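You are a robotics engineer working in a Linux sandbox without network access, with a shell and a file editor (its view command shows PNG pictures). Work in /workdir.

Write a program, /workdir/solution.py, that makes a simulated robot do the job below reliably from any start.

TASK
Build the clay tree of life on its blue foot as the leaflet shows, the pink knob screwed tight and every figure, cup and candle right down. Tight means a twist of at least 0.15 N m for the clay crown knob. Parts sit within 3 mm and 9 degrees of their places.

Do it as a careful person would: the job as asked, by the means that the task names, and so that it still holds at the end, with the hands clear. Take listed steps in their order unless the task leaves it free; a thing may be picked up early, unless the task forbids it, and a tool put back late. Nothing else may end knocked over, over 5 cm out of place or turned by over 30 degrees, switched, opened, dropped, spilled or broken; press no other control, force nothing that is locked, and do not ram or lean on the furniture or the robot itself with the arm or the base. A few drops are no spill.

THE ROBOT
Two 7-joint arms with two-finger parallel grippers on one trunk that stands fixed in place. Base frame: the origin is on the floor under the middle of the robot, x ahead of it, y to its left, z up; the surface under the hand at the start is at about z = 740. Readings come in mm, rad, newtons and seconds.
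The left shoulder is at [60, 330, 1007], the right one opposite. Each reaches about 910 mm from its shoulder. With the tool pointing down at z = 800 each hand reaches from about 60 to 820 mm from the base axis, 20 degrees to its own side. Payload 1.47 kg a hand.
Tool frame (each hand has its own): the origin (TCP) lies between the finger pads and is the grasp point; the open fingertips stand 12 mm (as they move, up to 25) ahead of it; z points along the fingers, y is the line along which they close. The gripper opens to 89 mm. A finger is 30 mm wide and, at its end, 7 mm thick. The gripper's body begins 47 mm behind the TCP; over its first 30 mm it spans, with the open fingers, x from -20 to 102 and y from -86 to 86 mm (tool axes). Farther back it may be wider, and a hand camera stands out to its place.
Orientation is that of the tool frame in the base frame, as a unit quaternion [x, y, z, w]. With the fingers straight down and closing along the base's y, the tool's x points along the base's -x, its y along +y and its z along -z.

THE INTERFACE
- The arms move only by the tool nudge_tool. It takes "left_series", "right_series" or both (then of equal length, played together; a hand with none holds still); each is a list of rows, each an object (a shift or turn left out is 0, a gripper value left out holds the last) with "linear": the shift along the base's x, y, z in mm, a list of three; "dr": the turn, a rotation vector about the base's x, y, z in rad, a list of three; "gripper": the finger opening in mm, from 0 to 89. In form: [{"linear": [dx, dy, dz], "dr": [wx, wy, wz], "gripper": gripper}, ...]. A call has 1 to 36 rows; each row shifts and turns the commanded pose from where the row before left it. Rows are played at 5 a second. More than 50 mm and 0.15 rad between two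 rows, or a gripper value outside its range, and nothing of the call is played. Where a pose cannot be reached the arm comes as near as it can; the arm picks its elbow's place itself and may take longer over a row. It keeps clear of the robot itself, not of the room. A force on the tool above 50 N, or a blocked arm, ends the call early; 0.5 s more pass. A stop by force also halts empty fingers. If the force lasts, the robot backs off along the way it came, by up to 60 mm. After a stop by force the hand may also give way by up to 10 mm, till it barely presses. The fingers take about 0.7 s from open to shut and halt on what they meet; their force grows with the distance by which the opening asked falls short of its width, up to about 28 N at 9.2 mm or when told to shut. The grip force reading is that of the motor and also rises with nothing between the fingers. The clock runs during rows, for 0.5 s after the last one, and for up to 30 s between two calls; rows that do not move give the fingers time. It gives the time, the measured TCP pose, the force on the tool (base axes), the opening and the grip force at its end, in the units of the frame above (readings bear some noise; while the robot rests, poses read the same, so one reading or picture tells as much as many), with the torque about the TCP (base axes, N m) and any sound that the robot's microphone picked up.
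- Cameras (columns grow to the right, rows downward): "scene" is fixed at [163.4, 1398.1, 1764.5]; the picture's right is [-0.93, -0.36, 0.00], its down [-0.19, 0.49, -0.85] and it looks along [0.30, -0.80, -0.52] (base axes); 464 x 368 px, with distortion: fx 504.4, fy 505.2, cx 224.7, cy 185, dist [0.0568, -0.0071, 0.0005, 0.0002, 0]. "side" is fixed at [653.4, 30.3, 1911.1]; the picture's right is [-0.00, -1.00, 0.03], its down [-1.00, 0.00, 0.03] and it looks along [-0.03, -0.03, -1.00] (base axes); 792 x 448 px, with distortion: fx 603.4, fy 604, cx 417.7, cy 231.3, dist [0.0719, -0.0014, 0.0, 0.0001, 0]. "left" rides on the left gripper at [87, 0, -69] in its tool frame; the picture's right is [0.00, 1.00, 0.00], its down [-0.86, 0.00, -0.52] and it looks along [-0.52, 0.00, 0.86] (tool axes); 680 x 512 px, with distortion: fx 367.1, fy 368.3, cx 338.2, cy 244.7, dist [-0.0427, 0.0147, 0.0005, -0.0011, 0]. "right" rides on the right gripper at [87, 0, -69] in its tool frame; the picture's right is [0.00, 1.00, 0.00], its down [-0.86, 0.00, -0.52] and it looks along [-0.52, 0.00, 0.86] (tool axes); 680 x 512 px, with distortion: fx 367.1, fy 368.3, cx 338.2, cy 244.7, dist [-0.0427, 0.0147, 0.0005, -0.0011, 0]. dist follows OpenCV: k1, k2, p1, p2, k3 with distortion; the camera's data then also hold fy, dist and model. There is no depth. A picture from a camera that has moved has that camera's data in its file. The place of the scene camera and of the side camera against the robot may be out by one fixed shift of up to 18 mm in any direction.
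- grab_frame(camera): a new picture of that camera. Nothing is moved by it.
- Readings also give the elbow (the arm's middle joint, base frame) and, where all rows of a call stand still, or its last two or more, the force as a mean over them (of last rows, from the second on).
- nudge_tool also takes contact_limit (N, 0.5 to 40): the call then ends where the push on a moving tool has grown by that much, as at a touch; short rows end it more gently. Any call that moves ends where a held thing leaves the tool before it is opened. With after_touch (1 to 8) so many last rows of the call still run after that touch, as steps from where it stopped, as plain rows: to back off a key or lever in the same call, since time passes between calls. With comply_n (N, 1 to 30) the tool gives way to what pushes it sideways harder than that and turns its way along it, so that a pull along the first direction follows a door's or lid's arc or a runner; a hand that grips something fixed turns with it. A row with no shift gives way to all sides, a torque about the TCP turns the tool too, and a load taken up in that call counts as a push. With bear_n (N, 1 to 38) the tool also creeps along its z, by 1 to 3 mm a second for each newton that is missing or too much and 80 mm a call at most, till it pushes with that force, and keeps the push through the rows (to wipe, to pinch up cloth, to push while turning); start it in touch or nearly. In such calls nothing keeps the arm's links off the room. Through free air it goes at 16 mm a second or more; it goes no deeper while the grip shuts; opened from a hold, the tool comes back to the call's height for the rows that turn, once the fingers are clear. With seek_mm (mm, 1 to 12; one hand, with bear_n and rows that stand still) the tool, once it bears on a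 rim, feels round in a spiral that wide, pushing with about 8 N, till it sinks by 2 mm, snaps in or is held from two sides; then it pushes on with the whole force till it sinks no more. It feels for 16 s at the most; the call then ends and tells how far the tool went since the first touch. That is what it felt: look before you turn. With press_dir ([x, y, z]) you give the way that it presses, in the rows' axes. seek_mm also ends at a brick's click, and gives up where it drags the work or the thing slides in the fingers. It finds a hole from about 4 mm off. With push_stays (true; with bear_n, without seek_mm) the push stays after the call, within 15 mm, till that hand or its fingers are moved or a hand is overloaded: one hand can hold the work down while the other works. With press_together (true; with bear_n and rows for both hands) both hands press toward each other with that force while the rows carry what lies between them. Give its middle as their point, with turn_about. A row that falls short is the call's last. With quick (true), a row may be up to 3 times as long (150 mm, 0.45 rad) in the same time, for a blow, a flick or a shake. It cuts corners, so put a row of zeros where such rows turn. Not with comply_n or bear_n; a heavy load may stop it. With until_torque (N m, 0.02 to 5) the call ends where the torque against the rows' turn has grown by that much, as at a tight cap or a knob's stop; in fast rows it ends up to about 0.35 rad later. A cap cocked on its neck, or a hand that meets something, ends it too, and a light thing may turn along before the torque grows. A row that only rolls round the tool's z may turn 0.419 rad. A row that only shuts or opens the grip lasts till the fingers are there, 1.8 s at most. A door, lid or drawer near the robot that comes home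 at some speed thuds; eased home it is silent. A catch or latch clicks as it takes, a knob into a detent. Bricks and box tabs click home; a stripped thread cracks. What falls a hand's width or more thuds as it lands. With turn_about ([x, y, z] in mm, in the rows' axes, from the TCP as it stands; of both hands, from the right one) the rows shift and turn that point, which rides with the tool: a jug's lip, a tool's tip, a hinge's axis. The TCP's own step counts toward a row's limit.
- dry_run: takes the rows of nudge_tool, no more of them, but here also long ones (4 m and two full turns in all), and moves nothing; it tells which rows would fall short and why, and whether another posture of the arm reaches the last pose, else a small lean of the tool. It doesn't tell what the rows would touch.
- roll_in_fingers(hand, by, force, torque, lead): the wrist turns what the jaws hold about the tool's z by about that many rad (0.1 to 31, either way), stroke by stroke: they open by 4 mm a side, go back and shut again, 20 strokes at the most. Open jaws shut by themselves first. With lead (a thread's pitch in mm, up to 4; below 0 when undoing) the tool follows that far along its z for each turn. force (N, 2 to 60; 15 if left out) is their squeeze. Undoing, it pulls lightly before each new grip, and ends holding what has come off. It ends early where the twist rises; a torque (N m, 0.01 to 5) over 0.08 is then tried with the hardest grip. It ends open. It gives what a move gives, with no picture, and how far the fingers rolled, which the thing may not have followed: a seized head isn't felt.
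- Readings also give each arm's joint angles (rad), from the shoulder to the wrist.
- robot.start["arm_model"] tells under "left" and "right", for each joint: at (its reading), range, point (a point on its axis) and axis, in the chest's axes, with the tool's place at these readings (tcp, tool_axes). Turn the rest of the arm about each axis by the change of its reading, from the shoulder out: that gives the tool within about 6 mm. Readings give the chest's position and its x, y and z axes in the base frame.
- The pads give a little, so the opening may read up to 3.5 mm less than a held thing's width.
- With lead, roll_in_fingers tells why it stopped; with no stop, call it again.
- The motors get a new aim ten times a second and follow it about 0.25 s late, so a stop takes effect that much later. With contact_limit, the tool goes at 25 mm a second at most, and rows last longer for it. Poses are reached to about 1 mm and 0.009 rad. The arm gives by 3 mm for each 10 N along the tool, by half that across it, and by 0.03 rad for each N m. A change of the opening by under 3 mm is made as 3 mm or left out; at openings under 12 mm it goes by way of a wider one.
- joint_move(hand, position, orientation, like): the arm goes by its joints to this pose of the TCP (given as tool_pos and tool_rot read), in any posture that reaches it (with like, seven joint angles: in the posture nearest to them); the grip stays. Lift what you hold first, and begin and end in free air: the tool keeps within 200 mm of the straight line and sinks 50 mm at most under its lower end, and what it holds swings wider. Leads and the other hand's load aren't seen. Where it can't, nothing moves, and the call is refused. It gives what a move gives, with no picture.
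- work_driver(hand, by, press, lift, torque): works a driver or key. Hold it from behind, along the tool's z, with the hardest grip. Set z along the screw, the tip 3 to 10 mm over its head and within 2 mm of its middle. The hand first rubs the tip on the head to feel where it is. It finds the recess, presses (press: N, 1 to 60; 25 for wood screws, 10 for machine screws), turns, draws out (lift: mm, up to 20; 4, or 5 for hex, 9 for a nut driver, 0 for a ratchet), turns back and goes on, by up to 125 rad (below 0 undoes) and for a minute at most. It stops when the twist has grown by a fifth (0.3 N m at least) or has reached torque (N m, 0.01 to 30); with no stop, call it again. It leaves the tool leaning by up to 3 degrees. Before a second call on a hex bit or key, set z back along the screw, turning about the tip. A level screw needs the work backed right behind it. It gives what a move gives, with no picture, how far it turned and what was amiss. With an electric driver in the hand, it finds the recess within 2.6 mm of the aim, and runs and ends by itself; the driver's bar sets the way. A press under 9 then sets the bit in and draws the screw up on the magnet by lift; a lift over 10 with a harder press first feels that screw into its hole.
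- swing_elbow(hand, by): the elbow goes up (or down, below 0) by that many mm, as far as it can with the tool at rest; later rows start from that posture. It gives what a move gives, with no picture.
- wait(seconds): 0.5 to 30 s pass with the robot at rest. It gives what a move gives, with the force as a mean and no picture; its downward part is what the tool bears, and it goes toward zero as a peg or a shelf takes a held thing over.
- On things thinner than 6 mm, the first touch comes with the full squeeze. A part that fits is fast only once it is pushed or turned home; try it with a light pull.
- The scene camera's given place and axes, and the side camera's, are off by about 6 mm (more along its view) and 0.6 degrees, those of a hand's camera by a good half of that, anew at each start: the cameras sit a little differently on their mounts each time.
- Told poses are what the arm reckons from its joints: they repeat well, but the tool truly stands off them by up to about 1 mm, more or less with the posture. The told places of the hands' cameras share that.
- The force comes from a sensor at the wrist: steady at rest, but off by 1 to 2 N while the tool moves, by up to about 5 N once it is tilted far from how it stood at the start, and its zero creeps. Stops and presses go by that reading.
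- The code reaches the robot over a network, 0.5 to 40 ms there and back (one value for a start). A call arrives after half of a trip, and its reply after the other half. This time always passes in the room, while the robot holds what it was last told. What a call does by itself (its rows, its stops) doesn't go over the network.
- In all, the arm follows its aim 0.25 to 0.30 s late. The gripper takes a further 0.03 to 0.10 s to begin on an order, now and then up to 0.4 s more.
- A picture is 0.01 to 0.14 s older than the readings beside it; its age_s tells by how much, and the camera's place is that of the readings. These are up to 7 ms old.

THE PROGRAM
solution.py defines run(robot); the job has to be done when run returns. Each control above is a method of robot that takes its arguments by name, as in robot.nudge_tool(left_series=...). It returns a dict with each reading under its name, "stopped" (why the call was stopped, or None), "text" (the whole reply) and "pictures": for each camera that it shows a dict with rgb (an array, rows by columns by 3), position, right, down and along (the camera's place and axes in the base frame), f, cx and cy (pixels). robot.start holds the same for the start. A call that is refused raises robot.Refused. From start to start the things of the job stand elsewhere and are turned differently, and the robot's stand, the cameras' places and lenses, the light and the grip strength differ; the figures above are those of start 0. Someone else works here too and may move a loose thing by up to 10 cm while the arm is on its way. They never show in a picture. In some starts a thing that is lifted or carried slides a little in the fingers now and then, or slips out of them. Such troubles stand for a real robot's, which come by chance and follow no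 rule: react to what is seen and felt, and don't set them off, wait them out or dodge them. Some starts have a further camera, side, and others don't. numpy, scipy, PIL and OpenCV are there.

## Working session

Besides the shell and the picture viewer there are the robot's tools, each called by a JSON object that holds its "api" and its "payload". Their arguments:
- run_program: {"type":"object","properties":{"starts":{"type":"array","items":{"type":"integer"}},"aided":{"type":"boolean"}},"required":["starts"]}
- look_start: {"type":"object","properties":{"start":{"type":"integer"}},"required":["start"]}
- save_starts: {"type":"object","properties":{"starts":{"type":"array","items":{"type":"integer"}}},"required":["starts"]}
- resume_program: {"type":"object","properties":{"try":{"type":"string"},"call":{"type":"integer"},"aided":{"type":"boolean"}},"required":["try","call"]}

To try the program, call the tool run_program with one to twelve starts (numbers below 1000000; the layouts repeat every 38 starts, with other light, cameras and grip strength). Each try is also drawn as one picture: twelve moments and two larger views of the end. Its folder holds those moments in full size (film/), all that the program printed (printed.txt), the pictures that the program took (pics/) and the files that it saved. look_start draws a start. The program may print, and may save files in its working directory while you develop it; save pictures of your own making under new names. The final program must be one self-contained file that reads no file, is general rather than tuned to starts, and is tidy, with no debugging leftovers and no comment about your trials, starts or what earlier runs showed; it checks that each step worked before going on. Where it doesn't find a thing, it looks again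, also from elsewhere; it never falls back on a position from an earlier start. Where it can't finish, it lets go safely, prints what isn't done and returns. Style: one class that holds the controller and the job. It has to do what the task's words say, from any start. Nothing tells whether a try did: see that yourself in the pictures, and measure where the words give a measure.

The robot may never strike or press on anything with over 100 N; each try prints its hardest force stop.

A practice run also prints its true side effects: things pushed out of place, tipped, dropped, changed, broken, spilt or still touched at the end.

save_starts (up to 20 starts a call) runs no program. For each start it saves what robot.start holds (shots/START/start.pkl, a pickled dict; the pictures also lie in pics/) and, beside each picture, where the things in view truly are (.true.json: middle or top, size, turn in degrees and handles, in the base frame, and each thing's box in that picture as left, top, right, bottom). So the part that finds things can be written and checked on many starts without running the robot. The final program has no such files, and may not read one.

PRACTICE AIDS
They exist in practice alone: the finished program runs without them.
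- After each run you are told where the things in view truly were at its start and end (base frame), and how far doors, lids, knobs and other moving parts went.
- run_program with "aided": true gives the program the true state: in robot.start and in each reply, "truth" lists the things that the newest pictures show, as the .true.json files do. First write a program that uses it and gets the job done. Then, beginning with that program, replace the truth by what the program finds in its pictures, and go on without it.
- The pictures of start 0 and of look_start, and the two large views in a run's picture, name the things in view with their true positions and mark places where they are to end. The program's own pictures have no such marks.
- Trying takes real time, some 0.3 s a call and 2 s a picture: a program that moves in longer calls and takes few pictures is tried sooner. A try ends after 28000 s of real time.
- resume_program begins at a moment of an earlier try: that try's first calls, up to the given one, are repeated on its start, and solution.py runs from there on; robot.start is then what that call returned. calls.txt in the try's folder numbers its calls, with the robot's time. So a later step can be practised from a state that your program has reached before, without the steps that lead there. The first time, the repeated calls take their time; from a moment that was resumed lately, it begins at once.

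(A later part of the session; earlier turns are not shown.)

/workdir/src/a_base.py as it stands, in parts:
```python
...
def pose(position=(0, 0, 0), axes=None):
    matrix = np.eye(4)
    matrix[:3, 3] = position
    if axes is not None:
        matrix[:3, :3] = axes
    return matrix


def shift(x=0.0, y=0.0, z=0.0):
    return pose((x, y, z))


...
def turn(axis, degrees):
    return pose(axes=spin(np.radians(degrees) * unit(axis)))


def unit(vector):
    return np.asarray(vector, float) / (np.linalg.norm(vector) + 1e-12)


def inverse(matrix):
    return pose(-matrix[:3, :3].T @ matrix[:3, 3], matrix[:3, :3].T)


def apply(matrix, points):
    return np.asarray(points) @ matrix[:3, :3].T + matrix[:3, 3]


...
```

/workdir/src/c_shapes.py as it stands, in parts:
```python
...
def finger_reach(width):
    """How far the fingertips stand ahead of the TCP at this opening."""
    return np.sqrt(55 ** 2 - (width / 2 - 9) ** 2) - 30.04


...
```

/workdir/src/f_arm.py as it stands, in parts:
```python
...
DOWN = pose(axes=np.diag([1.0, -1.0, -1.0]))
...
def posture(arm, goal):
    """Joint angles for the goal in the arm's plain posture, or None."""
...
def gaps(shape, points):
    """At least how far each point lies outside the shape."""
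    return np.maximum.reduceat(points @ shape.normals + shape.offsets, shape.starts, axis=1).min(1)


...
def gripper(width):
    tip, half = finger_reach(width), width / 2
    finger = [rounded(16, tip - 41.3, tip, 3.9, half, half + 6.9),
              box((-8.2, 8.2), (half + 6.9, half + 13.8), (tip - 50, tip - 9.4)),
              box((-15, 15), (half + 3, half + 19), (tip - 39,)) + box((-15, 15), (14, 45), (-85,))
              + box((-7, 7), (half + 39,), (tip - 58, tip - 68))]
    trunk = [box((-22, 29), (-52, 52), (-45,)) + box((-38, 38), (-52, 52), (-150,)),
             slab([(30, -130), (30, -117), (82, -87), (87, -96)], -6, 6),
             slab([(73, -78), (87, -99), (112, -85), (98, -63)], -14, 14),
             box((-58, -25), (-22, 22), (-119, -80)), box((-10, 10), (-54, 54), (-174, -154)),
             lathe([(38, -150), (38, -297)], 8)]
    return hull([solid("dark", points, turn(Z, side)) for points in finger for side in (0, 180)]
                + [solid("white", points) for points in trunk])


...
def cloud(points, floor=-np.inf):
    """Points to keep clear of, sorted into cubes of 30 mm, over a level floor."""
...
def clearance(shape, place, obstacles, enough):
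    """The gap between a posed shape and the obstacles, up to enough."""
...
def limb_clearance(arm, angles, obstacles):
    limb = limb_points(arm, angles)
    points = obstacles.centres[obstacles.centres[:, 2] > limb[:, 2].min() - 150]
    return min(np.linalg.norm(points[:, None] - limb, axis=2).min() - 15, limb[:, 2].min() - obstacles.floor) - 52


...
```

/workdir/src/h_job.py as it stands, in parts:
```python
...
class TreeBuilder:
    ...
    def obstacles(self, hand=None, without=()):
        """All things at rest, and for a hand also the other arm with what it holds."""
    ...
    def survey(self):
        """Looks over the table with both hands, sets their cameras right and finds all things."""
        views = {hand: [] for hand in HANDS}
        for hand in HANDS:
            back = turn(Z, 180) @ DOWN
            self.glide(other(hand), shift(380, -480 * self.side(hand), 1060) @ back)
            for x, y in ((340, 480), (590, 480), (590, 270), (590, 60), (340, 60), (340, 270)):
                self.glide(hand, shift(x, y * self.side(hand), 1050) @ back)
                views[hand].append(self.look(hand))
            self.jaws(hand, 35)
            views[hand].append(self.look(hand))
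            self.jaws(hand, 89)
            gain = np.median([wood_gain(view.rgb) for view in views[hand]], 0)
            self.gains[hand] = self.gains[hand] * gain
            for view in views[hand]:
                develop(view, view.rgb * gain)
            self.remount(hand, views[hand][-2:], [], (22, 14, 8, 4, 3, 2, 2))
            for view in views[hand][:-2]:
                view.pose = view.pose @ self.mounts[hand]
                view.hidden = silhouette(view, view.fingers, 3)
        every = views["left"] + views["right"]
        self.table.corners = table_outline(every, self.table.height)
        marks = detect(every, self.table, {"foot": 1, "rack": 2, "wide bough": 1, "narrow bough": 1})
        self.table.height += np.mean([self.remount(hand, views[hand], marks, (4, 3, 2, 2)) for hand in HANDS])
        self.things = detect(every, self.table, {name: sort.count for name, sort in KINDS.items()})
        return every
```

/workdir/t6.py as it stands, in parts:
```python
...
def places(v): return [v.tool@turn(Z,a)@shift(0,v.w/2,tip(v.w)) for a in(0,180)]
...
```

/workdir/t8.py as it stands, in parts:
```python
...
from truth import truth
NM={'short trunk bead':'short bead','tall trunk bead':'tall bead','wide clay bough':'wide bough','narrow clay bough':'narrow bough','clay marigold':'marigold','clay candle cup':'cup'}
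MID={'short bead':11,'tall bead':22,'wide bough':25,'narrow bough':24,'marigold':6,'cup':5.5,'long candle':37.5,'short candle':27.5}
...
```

{"api": "resume_program", "payload": {"try": "runs/007_start0", "call": 35}}

```text
start 0: the program ran to its end; ended at 158 s after 64 calls; force stops 0; side effects: tree flower1 is still touched; picture: runs/011_start0/film.png
truly, at the start (base frame, mm): short trunk bead middle [469.0, -371.0, 751.0], turned 129.0 degrees; wide clay bough middle [458.0, -130.0, 765.0], turned -101.0 degrees; tall trunk bead middle [450.0, -448.0, 762.0], turned -148.0 degrees; narrow clay bough middle [507.0, 252.0, 764.0], turned -96.0 degrees; clay marigold middle [770.0, 72.0, 759.0], turned 63.0 degrees; clay candle cup middle [749.0, -212.0, 754.0], turned 79.0 degrees; long candle middle [764.0, -271.0, 783.0], turned -116.0 degrees; clay marigold middle [541.0, -92.0, 759.0], turned 0.0 degrees; clay candle cup middle [675.0, -289.0, 767.0], turned -116.0 degrees; long candle middle [739.0, -321.0, 783.0], turned -116.0 degrees; clay marigold middle [463.0, 159.0, 751.0], turned -104.0 degrees; clay candle cup middle [650.0, -339.0, 767.0], turned -116.0 degrees; short candle middle [715.0, -371.0, 773.0], turned -116.0 degrees; clay marigold middle [595.0, 345.0, 759.0], turned -107.0 degrees; clay candle cup middle [625.0, -389.0, 767.0], turned -116.0 degrees; short candle middle [690.0, -421.0, 773.0], turned -116.0 degrees
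truly, at the end (base frame, mm): short trunk bead middle [469.0, -371.0, 751.0], turned 129.0 degrees; wide clay bough middle [458.0, -130.0, 765.0], turned -101.0 degrees; tall trunk bead middle [450.0, -448.0, 762.0], turned -148.0 degrees; narrow clay bough middle [507.0, 252.0, 764.0], turned -96.0 degrees; clay marigold middle [770.0, 72.0, 759.0], turned 63.0 degrees; clay candle cup middle [749.0, -212.0, 754.0], turned 79.0 degrees; long candle middle [764.0, -271.0, 783.0], turned -116.0 degrees; clay marigold middle [615.0, -139.0, 799.0], turned 35.0 degrees; clay candle cup middle [675.0, -289.0, 767.0], turned -116.0 degrees; long candle middle [739.0, -321.0, 783.0], turned -116.0 degrees; clay marigold middle [463.0, 159.0, 751.0], turned -104.0 degrees; clay candle cup middle [650.0, -339.0, 767.0], turned -116.0 degrees; short candle middle [715.0, -371.0, 773.0], turned -116.0 degrees; clay marigold middle [595.0, 345.0, 759.0], turned -107.0 degrees; clay candle cup middle [625.0, -389.0, 767.0], turned -116.0 degrees; short candle middle [690.0, -421.0, 773.0], turned -116.0 degrees
5] T[-0.17, 0.07, -0.01] w31.3 g28.0 
  z4      [ 606.3 -142.6  806.4] F[ 1.  -1.9 -0.4] T[-0.16, 0.02, -0.02] w31.3 g27.8 
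  z1      [ 606.6 -142.   804.4] F[ 0.4 -1.7  1.2] T[-0.21, 0.08, -0.03] w31.3 g28.3 
  z-1     [ 606.8 -142.1  803.2] F[-2.8 -2.3  5.1] T[-0.19, 0.14, 0.0] w31.3 g28.0 
  z-2.5   [ 606.7 -142.1  803.2] F[-2.1 -2.1  6.4] T[-0.17, 0.15, 0.0] w31.3 g27.5 
  pull    [ 606.5 -141.4  808.2] F[-0.8 -0.8  0.4] T[-0.16, 0.12, 0.0] w31.3 g28.0 
dx 1.2
  z13     [ 608.8 -142.2  815.4] F[0.4 0.6 0.7] T[-0.12, 0.08, -0.01] w31.3 g28.0 
  z11     [ 608.1 -142.2  814.6] F[-1.2  0.5  2.8] T[-0.08, 0.13, 0.0] w31.3 g27.8 
  z8      [ 607.1 -142.   810.1] F[-2.2  1.3  0.6] T[-0.1, 0.16, 0.0] w31.3 g28.0 
  z4      [ 607.4 -142.3  806.6] F[-2.3  0.7  1.5] T[-0.11, 0.19, 0.0] w31.3 g28.0 
  z1      [ 607.8 -142.2  803.8] F[-2.3  0.6  1. ] T[-0.14, 0.16, 0.0] w31.3 g27.9 
  z-1     [ 608.1 -142.2  803.4] F[-3.6 -0.3  3.9] T[-0.13, 0.19, 0.0] w31.3 g28.0 
  z-2.5   [ 608.5 -142.2  803.4] F[-5.5 -1.1  7.1] T[-0.11, 0.2, 0.01] w31.3 g27.8 
  pull    [ 608.5 -142.1  808.5] F[-0.3  1.   0.5] T[-0.13, 0.09, -0.02] w31.3 g27.2 
dx 2.4
  z13     [ 610.2 -141.9  815.5] F[0.4 0.5 0.5] T[-0.11, 0.09, 0.0] w31.3 g28.5 
  z11     [ 609.5 -141.6  814.1] F[-0.9  0.8  2.3] T[-0.1, 0.15, 0.02] w31.3 g28.0 
  z8      [ 608.8 -141.9  813.1] F[-3.  -0.2  5.5] T[-0.13, 0.21, 0.01] w31.3 g28.0 
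  z4      [ 609.3 -142.2  805.9] F[-1.7  0.3  0.5] T[-0.1, 0.13, -0.01] w31.3 g28.0 
  z1      [ 609.4 -142.2  804.1] F[-0.7  0.3  1.1] T[-0.08, 0.11, 0.02] w31.3 g27.8 
  z-1     [ 609.3 -142.1  803.5] F[-1.4  0.2  3.5] T[-0.09, 0.11, 0.01] w31.3 g27.8 
  z-2.5   [ 609.3 -142.1  803.4] F[-3.  -0.4  6.3] T[-0.08, 0.13, 0.0] w31.3 g28.3 
  pull    [ 609.6 -142.   808.1] F[-1.4  0.2  0.4] T[-0.11, 0.11, 0.0] w31.3 g27.9 
dx 3.6
  z13     [ 610.1 -141.8  815.6] F[0.3 0.7 0.4] T[-0.13, 0.06, -0.01] w31.3 g28.0 
  z11     [ 610.2 -141.8  813.6] F[0.  0.6 0.9] T[-0.11, 0.1, 0.0] w31.3 g28.6 
  z8      [ 609.9 -141.7  812.6] F[-4.2  0.3  4.9] T[-0.06, 0.21, 0.03] w31.3 g27.8 
  z4      [ 610.4 -142.   805.7] F[-1.3  1.5 -0.3] T[-0.07, 0.17, 0.01] w31.3 g27.7 
  z1      [ 610.7 -142.6  803.9] F[-1.   0.9  1.1] T[-0.11, 0.09, 0.0] w31.3 g28.1 
  z-1     [ 610.8 -142.3  803.6] F[-2.1  0.   4.1] T[-0.09, 0.15, 0.02] w31.3 g27.8 
  z-2.5   [ 610.8 -142.3  803.6] F[-3.3 -0.4  6.1] T[-0.07, 0.14, 0.01] w31.3 g27.7 
  pull    [ 611.  -142.1  808.3] F[-1.3  0.3  0.9] T[-0.12, 0.1, -0.01] w31.3 g27.9
```

```bash
cd /workdir
head -14 runs/011_start0/printed.txt
```

```text
relook marigold [540.8 -91.8 752.8] [-0.4  0.   0. ] 0 0.95 0.75
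clear 4.9 True
down      [535.3 -92.5 780.2] F[0.2 0.  0.8] T[0.01, 0.08, 0.01] w43.5 g0.0 
shut      [535.2 -92.6 780.2] F[0.3 0.2 1. ] T[0.0, 0.09, 0.01] w31.3 g28.2 
lift      [535.4 -92.7 840.1] F[0.3 0.  0.8] T[-0.02, 0.1, 0.01] w31.3 g27.9 
clear 13.2 True
goal [ 607.2 -142.1  802.7]
dx 0
  z13     [ 606.1 -141.3  815.9] F[0.4 0.9 0.6] T[-0.15, 0.08, -0.01] w31.3 g27.7 
  z11     [ 606.5 -142.2  813.7] F[ 0.7 -0.4  1.4] T[-0.16, 0.08, -0.01] w31.3 g27.2 
  z8      [ 606.9 -142.8  810.1] F[ 0.7 -1.   0.5] T[-0.17, 0.07, -0.01] w31.3 g28.0 
  z4      [ 606.3 -142.6  806.4] F[ 1.  -1.9 -0.4] T[-0.16, 0.02, -0.02] w31.3 g27.8 
  z1      [ 606.6 -142.   804.4] F[ 0.4 -1.7  1.2] T[-0.21, 0.08, -0.03] w31.3 g28.3 
  z-1     [ 606.8 -142.1  803.2] F[-2.8 -2.3  5.1] T[-0.19, 0.14, 0.0] w31.3 g28.0 
```

View /workdir/tmp/a.png

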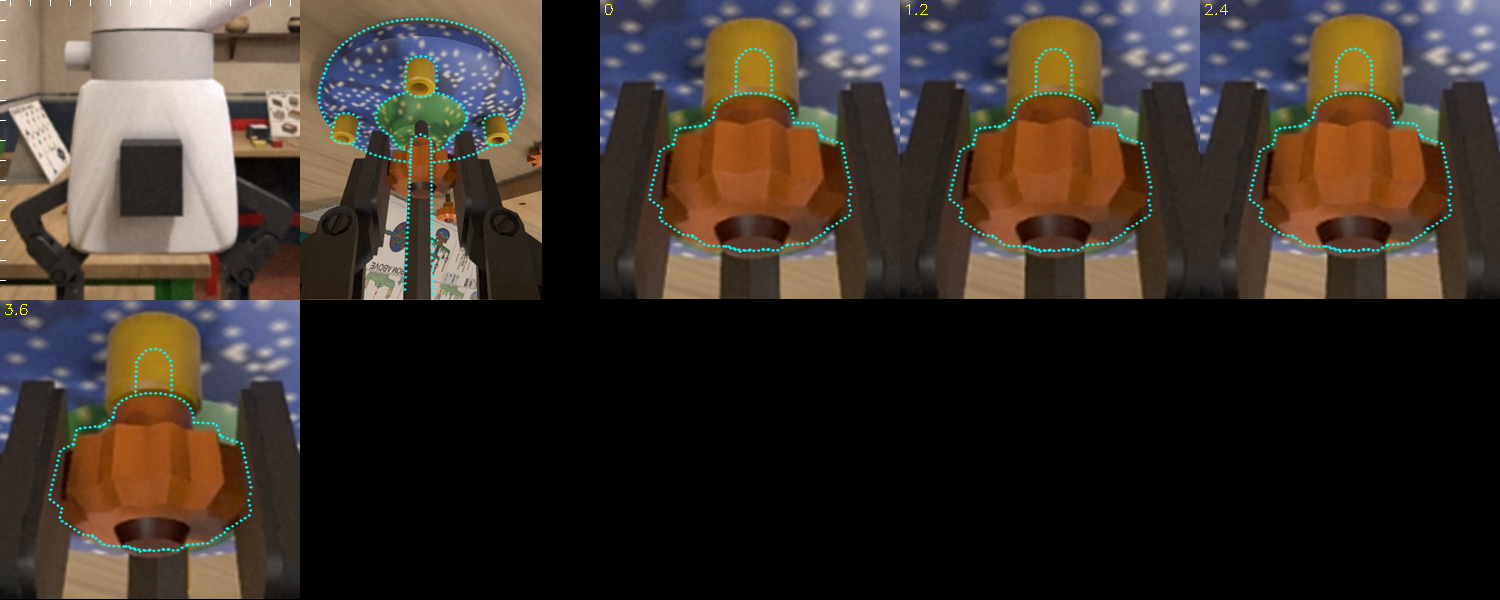

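```bash
cd /workdir && sed -i 's/box((-58, -25), (-22, 22), (-119, -80))/box((-58, -25), (-17, 17), (-119, -80))/' src/f_arm.py && cat > src/g_grips.py <<'EOF'
# ---------------------------------------------------------------- grips

def across(height, width, x=0.0):
    return (x, -width / 2, height), (x, width / 2, height)


def along(height, width):
    return (-width / 2, 0, height), (width / 2, 0, height)


# Where the two pads may touch each part, and how much less such a grip is to be trusted.
PINCHES = {
    "marigold": [(across(14, 34), 0), (across(-7.5, 6.8), 1)],
    "cup": [(across(16.5, 24.8), 0), (across(6.2, 35.6), 1.5), (across(-7.5, 6.8), 1)],
    "bird": [(across(16.7, 21), 0), (((-19.6, 0, 27.5), (20.6, 0, 29.2)), 2),
             (((-1, 0, -13), (10, 0, 35.6)), 4), (((1, 0, -13), (-14.2, 0, 33.5)), 4),
             (across(-7.5, 6.8), 1), (along(-7.5, 6.8), 1)],
    "sun": [(across(33, 11), 0), (along(33, 56.8), 2), (((-24.6, 0, 47.2), (24.6, 0, 18.8)), 3),
            (across(-7.5, 6.8), 1), (along(-7.5, 6.8), 1)],
    "long candle": [(across(58, 13.7), 0), (across(45, 13.7), 0.3)],
    "short candle": [(across(39, 13.7), 0), (across(30, 13.7), 0.3)],
    "short bead": [(across(11, 41.2), 0)],
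    "tall bead": [(across(22, 41.4), 0)],
    "knob": [(across(26, 21.6), 0), (across(9, 35.2), 0.3)],
    "wide bough": [(across(12, 17.5, 45), 0), (across(12, 17.5, 62), 1), (across(12, 44.6), 0.5)],
    "narrow bough": [(across(12, 44.6), 0), (across(12, 17.6, 42), 0.3)],
}
SLACK = 10


def spins(sort):
    """Turns about its own axis after which the part offers the same grips."""
    return np.array([turn(Z, degrees) for degrees in range(0, 360, sort.period if sort.period > 30 else 15)])


@functools.cache
def grips(name):
    """The ways to hold a part: each with the tool's pose in the part's frame, the width and a cost."""
    sort, found = KINDS[name], []
    body = cloud([sort.skin])
    for number, ((a, b), cost) in enumerate(PINCHES[name]):
        middle, width = np.add(a, b) / 2, round(np.linalg.norm(np.subtract(b, a)))
        y = unit(np.subtract(b, a))
        x = unit(np.cross(y, Z))
        line = pose(middle, np.column_stack([x, y, np.cross(x, y)]))
        lopsided = sort.period == 360 or np.abs(np.r_[middle[:2], y[2]]).max() > 0.1
        for flip, tilt, depth, aside in itertools.product((0, 180)[:1 + lopsided], range(-170, 181, 10),
                                                          (4.5, 7, 10, 15), (0, -5.5, 5.5, -11, 11)):
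            tool = line @ turn(Z, flip) @ turn(Y, -tilt) @ DOWN @ shift(-aside, 0, depth - finger_reach(width))
            if clearance(gripper(width + 3), tool, body, 2) > 1.1:
                hold = min(depth - 1.5, 15 - abs(aside), 8)
                found.append(Record(tool=tool, width=width, pinch=number, point=middle,
                                    cost=cost + (8 - hold) ** 2 / 14 + abs(aside) / 40 + abs(depth - 10) / 40))
    return found


def tightness(gap):
    return (10 - gap) ** 2 / 35


def strain(arm, tools):
    """A quick cost of tool poses by their lean and reach; infinite for those that are out of the question."""
    lean = np.degrees(np.arccos(np.clip(-tools[..., 2, 2], -1, 1)))
    wrist = tools[..., :3, 3] - 247 * tools[..., :3, 2] - arm.shoulder
    reach = np.linalg.norm(wrist, axis=-1)
    inward = -(tools[..., :2, 0] * wrist[..., :2]).sum(-1) / np.linalg.norm(wrist[..., :2], axis=-1)
    cost = (lean / 45) ** 2 + (np.maximum(reach - 650, 0) / 55) ** 2 + np.maximum(inward - 0.7, 0) * 2
    return np.where((lean < 82) & (reach < 715), cost, np.inf)


def way_in(tool):
    """The direction from which open fingers come to this pose: from above, in the plane of the pads."""
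    return unit(Z - tool[:3, 1] * tool[2, 1])


def access(arm, sort, grip, place, rise, obstacles):
    """Whether the grip can be used on the part at this place, coming or going by rise: a cost and an opening."""
    tool = place @ grip.tool
    way, gap = way_in(tool), 10
    for height in (0, 6, *np.arange(14, rise + 14, 14)):
        gap = min(gap, clearance(gripper(grip.width), shift(z=height) @ tool, obstacles, 10))
        if gap < 1:
            return None
    body = apply(inverse(tool), sort.skin)
    steps = (0, 6, 14, 24, 36, 50)
    for opening in sorted({grip.width + SLACK, min(89, max(grip.width, round(2 * np.abs(body[:, 1]).max())) + SLACK)}):
        if all(gaps(gripper(opening), body - step * way @ tool[:3, :3]).min() > 1.5 for step in steps):
            break
    else:
        return None
    for step in steps:
        gap = min(gap, clearance(gripper(opening), pose(step * way) @ tool, obstacles, 10))
        if gap < 1:
            return None
    for pose_ in (tool, shift(z=rise) @ tool):
        angles = posture(arm, pose_)
        if angles is None or abs(angles[6]) > 2.8 or limb_clearance(arm, angles, obstacles) < 12:
            return None
    return Record(cost=tightness(gap), opening=opening, gap=gap, place=place, tool=tool, grip=grip)


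class_free = None


def chooser(arm, sort, options, places, rise, obstacles):
    """For each grip a lower bound of its cost at any of the places, and a function for its best use there."""
    tools = np.asarray(places)[None] @ np.array([grip.tool for grip in options])[:, None]
    costs = strain(arm, tools)
    for row, grip in enumerate(options):
        lowest = (tools[row, :, 2, :3] @ gripper(grip.width).corners.T).min(1) + tools[row, :, 2, 3] - obstacles.floor
        costs[row] += np.where(lowest < 1, np.inf, tightness(np.minimum(lowest, 10)))
        costs[row] -= 0
    floors = costs - strain(arm, tools)

    @functools.cache
    def best(row):
        found = None
        for column in np.argsort(costs[row]):
            if not costs[row, column] < (found.cost - 0.3 if found else np.inf):
                break
            use = access(arm, sort, options[row], places[column], rise, obstacles)
            if use:
                use.cost += costs[row, column] - floors[row, column]
                found = use if not found or use.cost < found.cost else found
        return found

    return Record(bounds=costs.min(1), best=best)
EOF
python3 - <<'EOF'
from ex import *
import time
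for n in PINCHES:
    t=time.time(); g=grips(n); print(n,len(g),np.bincount([x.pinch for x in g]),round(time.time()-t,1))
EOF
```

```text
marigold 775 [720  55] 0.5
cup 850 [ 76 720  54] 0.7
bird 5980 [1440 1440 1440 1440  110  110] 2.2
sun 2651 [ 400  720 1440   43   48] 1.8
long candle 1416 [696 720] 0.4
short candle 1440 [720 720] 0.4
short bead 720 [720] 0.3
tall bead 720 [720] 0.4
knob 792 [ 72 720] 0.5
wide bough 1605 [570 724 311] 1.4
narrow bough 1224 [402 822] 0.6
```

```bash
cd /workdir && ls && wc -l src/*.py && cat src/a_base.py src/b_solids.py
```

```text
__pycache__
ba.py
both.sh
dev.py
ex.py
geo.py
kin.py
lib.py
pics
runs
shapefit.py
sheet.py
shots
solution.py
src
start0
t1.py
t10.py
t11.py
t12.py
t13.py
t2.py
t3.py
t4.py
t5.py
t6.py
t7.py
t8.py
t9.py
tmp
truth.py
   83 src/a_base.py
   56 src/b_solids.py
   39 src/c_palette.py
  159 src/c_shapes.py
  159 src/d_vision.py
  336 src/e_find.py
  168 src/f_arm.py
  127 src/g_grips.py
  177 src/h_job.py
 1304 total
import functools
import itertools
from types import SimpleNamespace as Record

import cv2
import numpy as np
from scipy.spatial import ConvexHull, cKDTree
from scipy.spatial.transform import Rotation

HANDS = ("left", "right")
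X, Y, Z = np.eye(3)


# ---------------------------------------------------------------- poses (4 x 4, mm)

def pose(position=(0, 0, 0), axes=None):
    matrix = np.eye(4)
    matrix[:3, 3] = position
    if axes is not None:
        matrix[:3, :3] = axes
    return matrix


def shift(x=0.0, y=0.0, z=0.0):
    return pose((x, y, z))


def spin(vector):
    return cv2.Rodrigues(np.asarray(vector, float))[0]


def turn(axis, degrees):
    return pose(axes=spin(np.radians(degrees) * unit(axis)))


def unit(vector):
    return np.asarray(vector, float) / (np.linalg.norm(vector) + 1e-12)


def inverse(matrix):
    return pose(-matrix[:3, :3].T @ matrix[:3, 3], matrix[:3, :3].T)


def apply(matrix, points):
    return np.asarray(points) @ matrix[:3, :3].T + matrix[:3, 3]


def moved(matrix, step, centre):
    """The pose shifted by step[:3] and turned by step[3:] about centre."""
    axes = spin(step[3:])
    return pose(centre + step[:3] - axes @ centre, axes) @ matrix


def rotation_between(start, end):
    return Rotation.from_matrix(end[:3, :3] @ start[:3, :3].T).as_rotvec()


def distance(a, b):
    return float(np.linalg.norm(a[:3, 3] - b[:3, 3]))


def angle(a, b):
    """Degrees between two directions."""
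    return float(np.degrees(np.arccos(np.clip(unit(a) @ unit(b), -1, 1))))


def heading(vector):
    return float(np.degrees(np.arctan2(vector[1], vector[0])))


def wrap(degrees, period=360):
    return (degrees + period / 2) % period - period / 2


def aligning(source, target):
    """The smallest rotation that takes one direction into another."""
    return turn(np.cross(source, target) + 1e-9 * X, angle(source, target))


def blend(start, end, share):
    return pose(start[:3, 3] + share * (end[:3, 3] - start[:3, 3]),
                spin(share * rotation_between(start, end)) @ start[:3, :3])


# ---------------------------------------------------------------- convex solids

def solid(colour, points, at=None):
    """The convex hull of the points, with its face planes."""
    points = np.asarray(points, float)
    if at is not None:
        points = apply(at, points)
    hull = ConvexHull(points)
    planes = hull.equations[np.unique(hull.equations.round(3), axis=0, return_index=True)[1]]
    points = points[hull.vertices]
    centre = (points.min(0) + points.max(0)) / 2
    return Record(colour=COLOURS.index(colour), points=points, normals=planes[:, :3],
                  offsets=planes[:, 3], centre=centre,
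                  radius=np.linalg.norm(points - centre, axis=1).max())


def lathe(profile, sides=24):
    """Points of a turned shape with this (radius, height) profile."""
    around = (np.arange(sides) + 0.5) * 2 * np.pi / sides
    grow = 1.5 / (0.5 + np.cos(np.pi / sides))
    return [(grow * r * np.cos(a), grow * r * np.sin(a), z) for r, z in profile for a in around]


def egg(radii, rings=7, sides=14):
    rise = np.linspace(-1.4, 1.4, rings)
    return np.array(lathe(zip(np.cos(rise), np.sin(rise)), sides)) * radii * 1.015


def slab(outline, near, far):
    """Points of an (x, z) outline drawn out along y."""
    return [(x, y, z) for x, z in outline for y in (near, far)]


def box(xs, ys, zs):
    return list(itertools.product(xs, ys, zs))


def cast(solids, origin, directions):
    """For rays from one origin: how far they get, and the index of the solid hit (or -1)."""
    depth = np.full(len(directions), np.inf)
    index = np.full(len(directions), -1)
    for number, piece in enumerate(solids):
        offset = piece.centre - origin
        near = np.flatnonzero(offset @ offset - (directions @ offset) ** 2 < piece.radius ** 2)
        if not len(near):
            continue
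        slope = directions[near] @ piece.normals.T
        reach = -(piece.normals @ origin + piece.offsets) / np.where(slope == 0, 1e-12, slope)
        enter = np.where(slope < 0, reach, -np.inf).max(1)
        leave = np.where(slope >= 0, reach, np.inf).min(1)
        hit = (enter < leave) & (enter > 0) & (enter < depth[near])
        depth[near[hit]] = enter[hit]
        index[near[hit]] = number
    return depth, index
```

```bash
cd /workdir && cat src/c_shapes.py && cut -c1-160 src/c_palette.py | head -30
```

```text
# ---------------------------------------------------------------- the parts
# A part's z points up as it sits in the tree; its origin is on the face that it sits on.

PEG = 13.0
RACK_TOP = 22.0
CANDLE_HOLE = 16.0


def barrel(colour, end, belly, height):
    shoulder = end + 0.75 * (belly - end)
    return solid(colour, lathe([(end, 0), (shoulder, height / 4), (belly, height / 2),
                                (shoulder, height * 3 / 4), (end, height)]))


def peg():
    return solid("dark", lathe([(2.2, -PEG), (3.4, 2 - PEG), (3.4, 0)], 16))


def socket(bottom, top, at):
    return solid("yellow", lathe([(8.85, bottom), (8.85, top)]), at)


def foot_shape():
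    return [solid("blue", lathe([(74.85, 0), (74.85, 14.8), (70, 19.7)], 48)),
            solid("green", lathe([(33.7, 19.7), (21, 27)], 32)),
            solid("green", lathe([(21, 27), (20, 35.8)], 32)),
            solid("dark", box((-4.95, 4.95), (-4.95, 4.95), (35.8, 143.6))
                  + box((-3.1, 3.1), (-3.1, 3.1), (148.8,))),
            solid("dark", lathe([(2.9, 148.8), (2.9, 160.4), (1.7, 161.9)], 12)),
            *(socket(19.7, 35, shift(x, y)) for x in (-39, 39) for y in (-39, 39))]


def bough_shape(span, top, leafy):
    solids = [barrel("green", 19.2, 22.3, 23.9)]
    for side in (turn(Z, 0), turn(Z, 180)):
        elbow = np.vstack([egg(8.75) + (span - 4.8, 0, 12), egg(8.75) + (span, 0, 17.5)])
        solids += [solid("green", lathe([(8.75, 18), (8.75, span - 4.8)]), side @ shift(z=12) @ turn(Y, 90)),
                   solid("green", elbow, side),
                   solid("green", lathe([(8.65, 17.5), (8.65, top - 17.3)]), side @ shift(span)),
                   socket(top - 17.3, top, side @ shift(span))]
        if leafy:
            leaf = slab([(0, -2), (5.6, 3), (8, 10.8), (0, 25.7), (-8, 10.8), (-5.6, 3)], -2.3, 2.3)
            solids += [socket(20, 37.1, side @ shift(95)),
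                       solid("green", leaf, side @ shift(44.6, 0, 20.8) @ turn(Y, -8.4)),
                       solid("green", leaf, side @ shift(61.2, 0, 20.8) @ turn(Y, 26.5))]
    return solids


def marigold_shape():
    petal = [point for r, z in ((16.2, 9), (17.3, 17.9), (12.7, 21.1))
             for point in ((0, 0, z), (r, 0, z), (0.836 * r, 0.224 * r, z), (0.836 * r, -0.224 * r, z))]
    return [peg(), solid("orange", lathe([(7.1, 0), (8, 6.6)], 16)),
            solid("orange", lathe([(9.7, 6.6), (13.9, 9)], 12)),
            solid("orange", lathe([(6.8, 21), (4.8, 23.7), (1, 24.9)], 12)),
            *(solid("orange", petal, turn(Z, 30 * k)) for k in range(12))]


def bird_shape():
    wing = [(6.3, 16.7), (-0.1, 20.9), (-8.6, 17.2), (-0.4, 12.6)]
    return [peg(), solid("yellow", lathe([(7.45, 0), (5.2, 7.65)], 16)),
            solid("teal", egg((9.4, 10, 14)), shift(0, 0, 16.7) @ turn(Y, 74.3) @ turn(Z, 90)),
            solid("teal", egg(6.55), shift(8.8, 0, 29.2)),
            solid("orange", lathe([(1.95, 15.1), (0.3, 20.6)], 8), shift(z=29.2) @ turn(Y, 90)),
            solid("pink", slab([(-9.4, 22.9), (-14.2, 33.5), (-19.6, 27.5), (-12.6, 18.3)], -3.1, 3.1)),
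            solid("yellow", slab(wing, 9.4, 10.5)), solid("yellow", slab(wing, -9.4, -10.5))]


def sun_shape():
    middle = shift(z=33)
    return [peg(), solid("yellow", lathe([(9, 0), (6.2, 14)], 16)),
            solid("yellow", lathe([(9, -5.5), (18, -4), (18, 4), (9, 5.5)]), middle @ turn(X, 90)),
            *(solid("orange", slab([(-6, 17.5), (6, 17.5), (0, 28.4)], -3.05, 3.05), middle @ turn(Y, 30 * k))
              for k in range(-5, 6))]


def cup_shape():
    return [peg(), solid("blue", lathe([(8, 0), (17.8, 4.7), (17.8, 7.8)])),
            solid("white", lathe([(12.45, 7.8), (12.35, 22.9)]))]


def candle_shape(colour, length):
    return [solid(colour, lathe([(6.85, 0), (6.85, length - 5.5), (2.6, length)]))]


def leaflet_shape():
    return [solid("white", box((0, 2), (-210, 210), (0, 300)), shift(z=5) @ turn(Y, 30)),
            solid("white", box((2, 150), (-210, 210), (0, 4)))]


def finger_reach(width):
    """How far the fingertips stand ahead of the TCP at this opening."""
    return np.sqrt(55 ** 2 - (width / 2 - 9) ** 2) - 30.04


def rounded(half, back, front, radius, near, far):
    arc = np.linspace(0, np.pi / 2, 4)
    return slab([(side * (half - radius + radius * np.cos(a)), z + way * radius * (np.sin(a) - 1))
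                 for side in (-1, 1) for z, way in ((back, -1), (front, 1)) for a in arc], near, far)


FINGER = [solid("dark", rounded(15, -38.3, -1.5, 3.1, 0, 2)),
          solid("dark", rounded(16, -41.3, 0, 3.9, 2, 6.85)),
          solid("dark", rounded(8.1, -50, -9.4, 3.8, 6.85, 13.7)),
          solid("dark", lathe([(6, -13.5), (6, 13.5)], 12), shift(0, 10.8, -46) @ turn(Y, 90))]
KNUCKLE = [solid("dark", box((-15, 15), (3, 22), (-42,)) + box((-15, 15), (-2, 45), (-75,)))]


def finger_places(tool, width):
    return [tool @ turn(Z, side) @ shift(0, width / 2, finger_reach(width)) for side in (0, 180)]


def finger_bodies(tool, width):
    return [(FINGER + KNUCKLE, place) for place in finger_places(tool, width)]


def skin(solids, spacing):
    """Points spread over the outside of the solids."""
    points = []
    for piece in solids:
        for a, b, c in piece.points[ConvexHull(piece.points).simplices]:
            count = int(np.linalg.norm([b - a, c - b, a - c], axis=1).max() / spacing * 1.5) + 1
            u, v = np.triu_indices(count + 1)
            points.append(a + np.outer(u / count, b - a) + np.outer(1 - v / count, c - a))
    points = np.concatenate(points)
    points = points[np.unique(np.round(points / spacing), axis=0, return_index=True)[1]]
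    for piece in solids:
        points = points[(points @ piece.normals.T + piece.offsets).max(1) > -0.5]
    return points


def kind(name, solids, count, key, centre, period=0, tilts=(), stem=0.0):
    """key: the colours that give it away, near centre; period: degrees after which it looks alike;
    tilts: about how it may lie; stem: how deep it stands in a hole."""
    corners = np.concatenate([piece.points for piece in solids])
    size = np.linalg.norm(corners - centre, axis=1).max()
    return Record(name=name, solids=solids, count=count, key=[COLOURS.index(c) for c in key],
                  centre=np.array(centre, float), period=period, tilts=tilts, loose=bool(tilts), stem=stem,
                  corners=corners, size=size, looks={},
                  skin=skin(solids, 2.5 if size < 60 else 4 if size < 200 else 12))


KINDS = {each.name: each for each in (
    kind("foot", foot_shape(), 1, ["blue"], (0, 0, 20), 90),
    kind("rack", [solid("rack", box((-110, 110), (-70, 70), (0, RACK_TOP)))], 2, ["rack"], (0, 0, 22), 180),
    kind("leaflet", leaflet_shape(), 1, ["white"], (40, 0, 70), 360),
    kind("wide bough", bough_shape(145, 49.1, True), 1, ["green"], (0, 0, 22), 180),
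    kind("narrow bough", bough_shape(57, 47.3, False), 1, ["green"], (0, 0, 22), 180),
    kind("short bead", [barrel("red", 18.3, 20.6, 21.8)], 1, ["red"], (0, 0, 11), 0, (0, 90)),
    kind("tall bead", [barrel("purple", 18.2, 20.7, 43.7)], 1, ["purple"], (0, 0, 22), 0, (0, 90)),
    kind("knob", [barrel("pink", 15.7, 17.6, 17.9), solid("pink", lathe([(10.8, 17.9), (10.8, 33.3)]))],
         1, ["pink"], (0, 0, 14), 0, (0, 90, 108, 180)),
    kind("marigold", marigold_shape(), 4, ["orange"], (0, 0, 14), 30, (0, 61, 84, 120, 162, 180), PEG),
    kind("bird", bird_shape(), 2, ["teal"], (2, 0, 19), 360, (0, 60, 82, 105, 135, 165), PEG),
    kind("sun", sun_shape(), 1, ["yellow"], (0, 0, 31), 180, (0, 65, 93, 180), PEG),
    kind("cup", cup_shape(), 4, ["blue", "white"], (0, 0, 11), 0, (0, 49, 80, 109, 180), PEG),
    kind("long candle", candle_shape("yellow", 75), 2, ["yellow"], (0, 0, 40), 0, (0, 90), CANDLE_HOLE),
    kind("short candle", candle_shape("red", 55), 2, ["red"], (0, 0, 30), 0, (0, 90), CANDLE_HOLE))}

# ---------------------------------------------------------------- paints
# Each paint is a mix of blobs over log(red / green), log(blue / green) and log(brightness):
# its name, the blob's weight, its middle and the lower triangle of its spread.

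COLOURS = ("table", "floor", "rack", "orange", "yellow", "teal", "pink", "red", "purple", "green",
           "blue", "white", "dark")
WOOD = np.array([140.0, 108.0, 72.0])
PALETTE = (
    ("table", 0.24, (0.250, -0.369, 4.309), (0.036, 0.000, 0.053, -0.054, 0.050, 0.200)),
    ("table", 0.51, (0.249, -0.359, 4.591), (0.027, 0.002, 0.039, -0.033, -0.002, 0.148)),
    ("table", 1.25, (0.240, -0.365, 4.745), (0.025, 0.001, 0.035, -0.037, 0.005, 0.101)),
    ("floor", 0.50, (0.518, -0.310, 4.245), (0.044, -0.005, 0.054, -0.037, 0.050, 0.188)),
    ("rack", 0.81, (0.313, -0.483, 4.872), (0.026, -0.005, 0.036, -0.082, 0.018, 0.129)),
    ("rack", 0.19, (0.362, -0.517, 4.439), (0.036, -0.025, 0.068, -0.067, 0.057, 0.170)),
    ("orange", 0.39, (0.760, -0.879, 4.267), (0.091, -0.113, 0.211, -0.114, -0.062, 0.202)),
    ("orange", 0.61, (0.724, -0.839, 4.681), (0.051, -0.088, 0.125, -0.059, 0.003, 0.131)),
    ("yellow", 0.26, (0.325, -0.892, 4.726), (0.065, -0.068, 0.093, -0.143, 0.003, 0.169)),
    ("yellow", 0.38, (0.303, -1.254, 4.846), (0.038, -0.135, 0.238, -0.070, -0.002, 0.128)),
    ("yellow", 0.36, (0.370, -1.563, 4.393), (0.052, -0.117, 0.344, -0.085, -0.026, 0.224)),
    ("teal", 0.40, (-0.482, -0.038, 4.373), (0.189, -0.016, 0.045, 0.002, 0.069, 0.257)),
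    ("teal", 0.60, (-0.261, -0.063, 4.619), (0.080, -0.032, 0.049, -0.004, 0.050, 0.216)),
    ("pink", 0.77, (0.857, 0.279, 4.698), (0.137, 0.086, 0.058, -0.100, 0.086, 0.141)),
    ("pink", 0.23, (0.915, 0.272, 4.232), (0.126, 0.082, 0.081, -0.100, 0.095, 0.253)),
    ("red", 0.56, (1.212, -0.285, 4.123), (0.134, 0.034, 0.110, -0.013, 0.047, 0.219)),
    ("red", 0.44, (1.109, -0.163, 4.476), (0.199, -0.009, 0.061, -0.112, 0.054, 0.118)),
    ("purple", 0.59, (0.354, 0.473, 4.535), (0.103, 0.155, 0.076, -0.198, 0.009, 0.147)),
    ("purple", 0.41, (0.434, 0.512, 4.063), (0.097, 0.135, 0.129, -0.110, -0.005, 0.279)),
    ("green", 0.26, (-0.206, -0.758, 4.079), (0.147, -0.072, 0.182, -0.021, 0.126, 0.281)),
    ("green", 0.18, (-0.526, -0.720, 4.228), (0.083, 0.013, 0.091, 0.058, -0.027, 0.204)),
```

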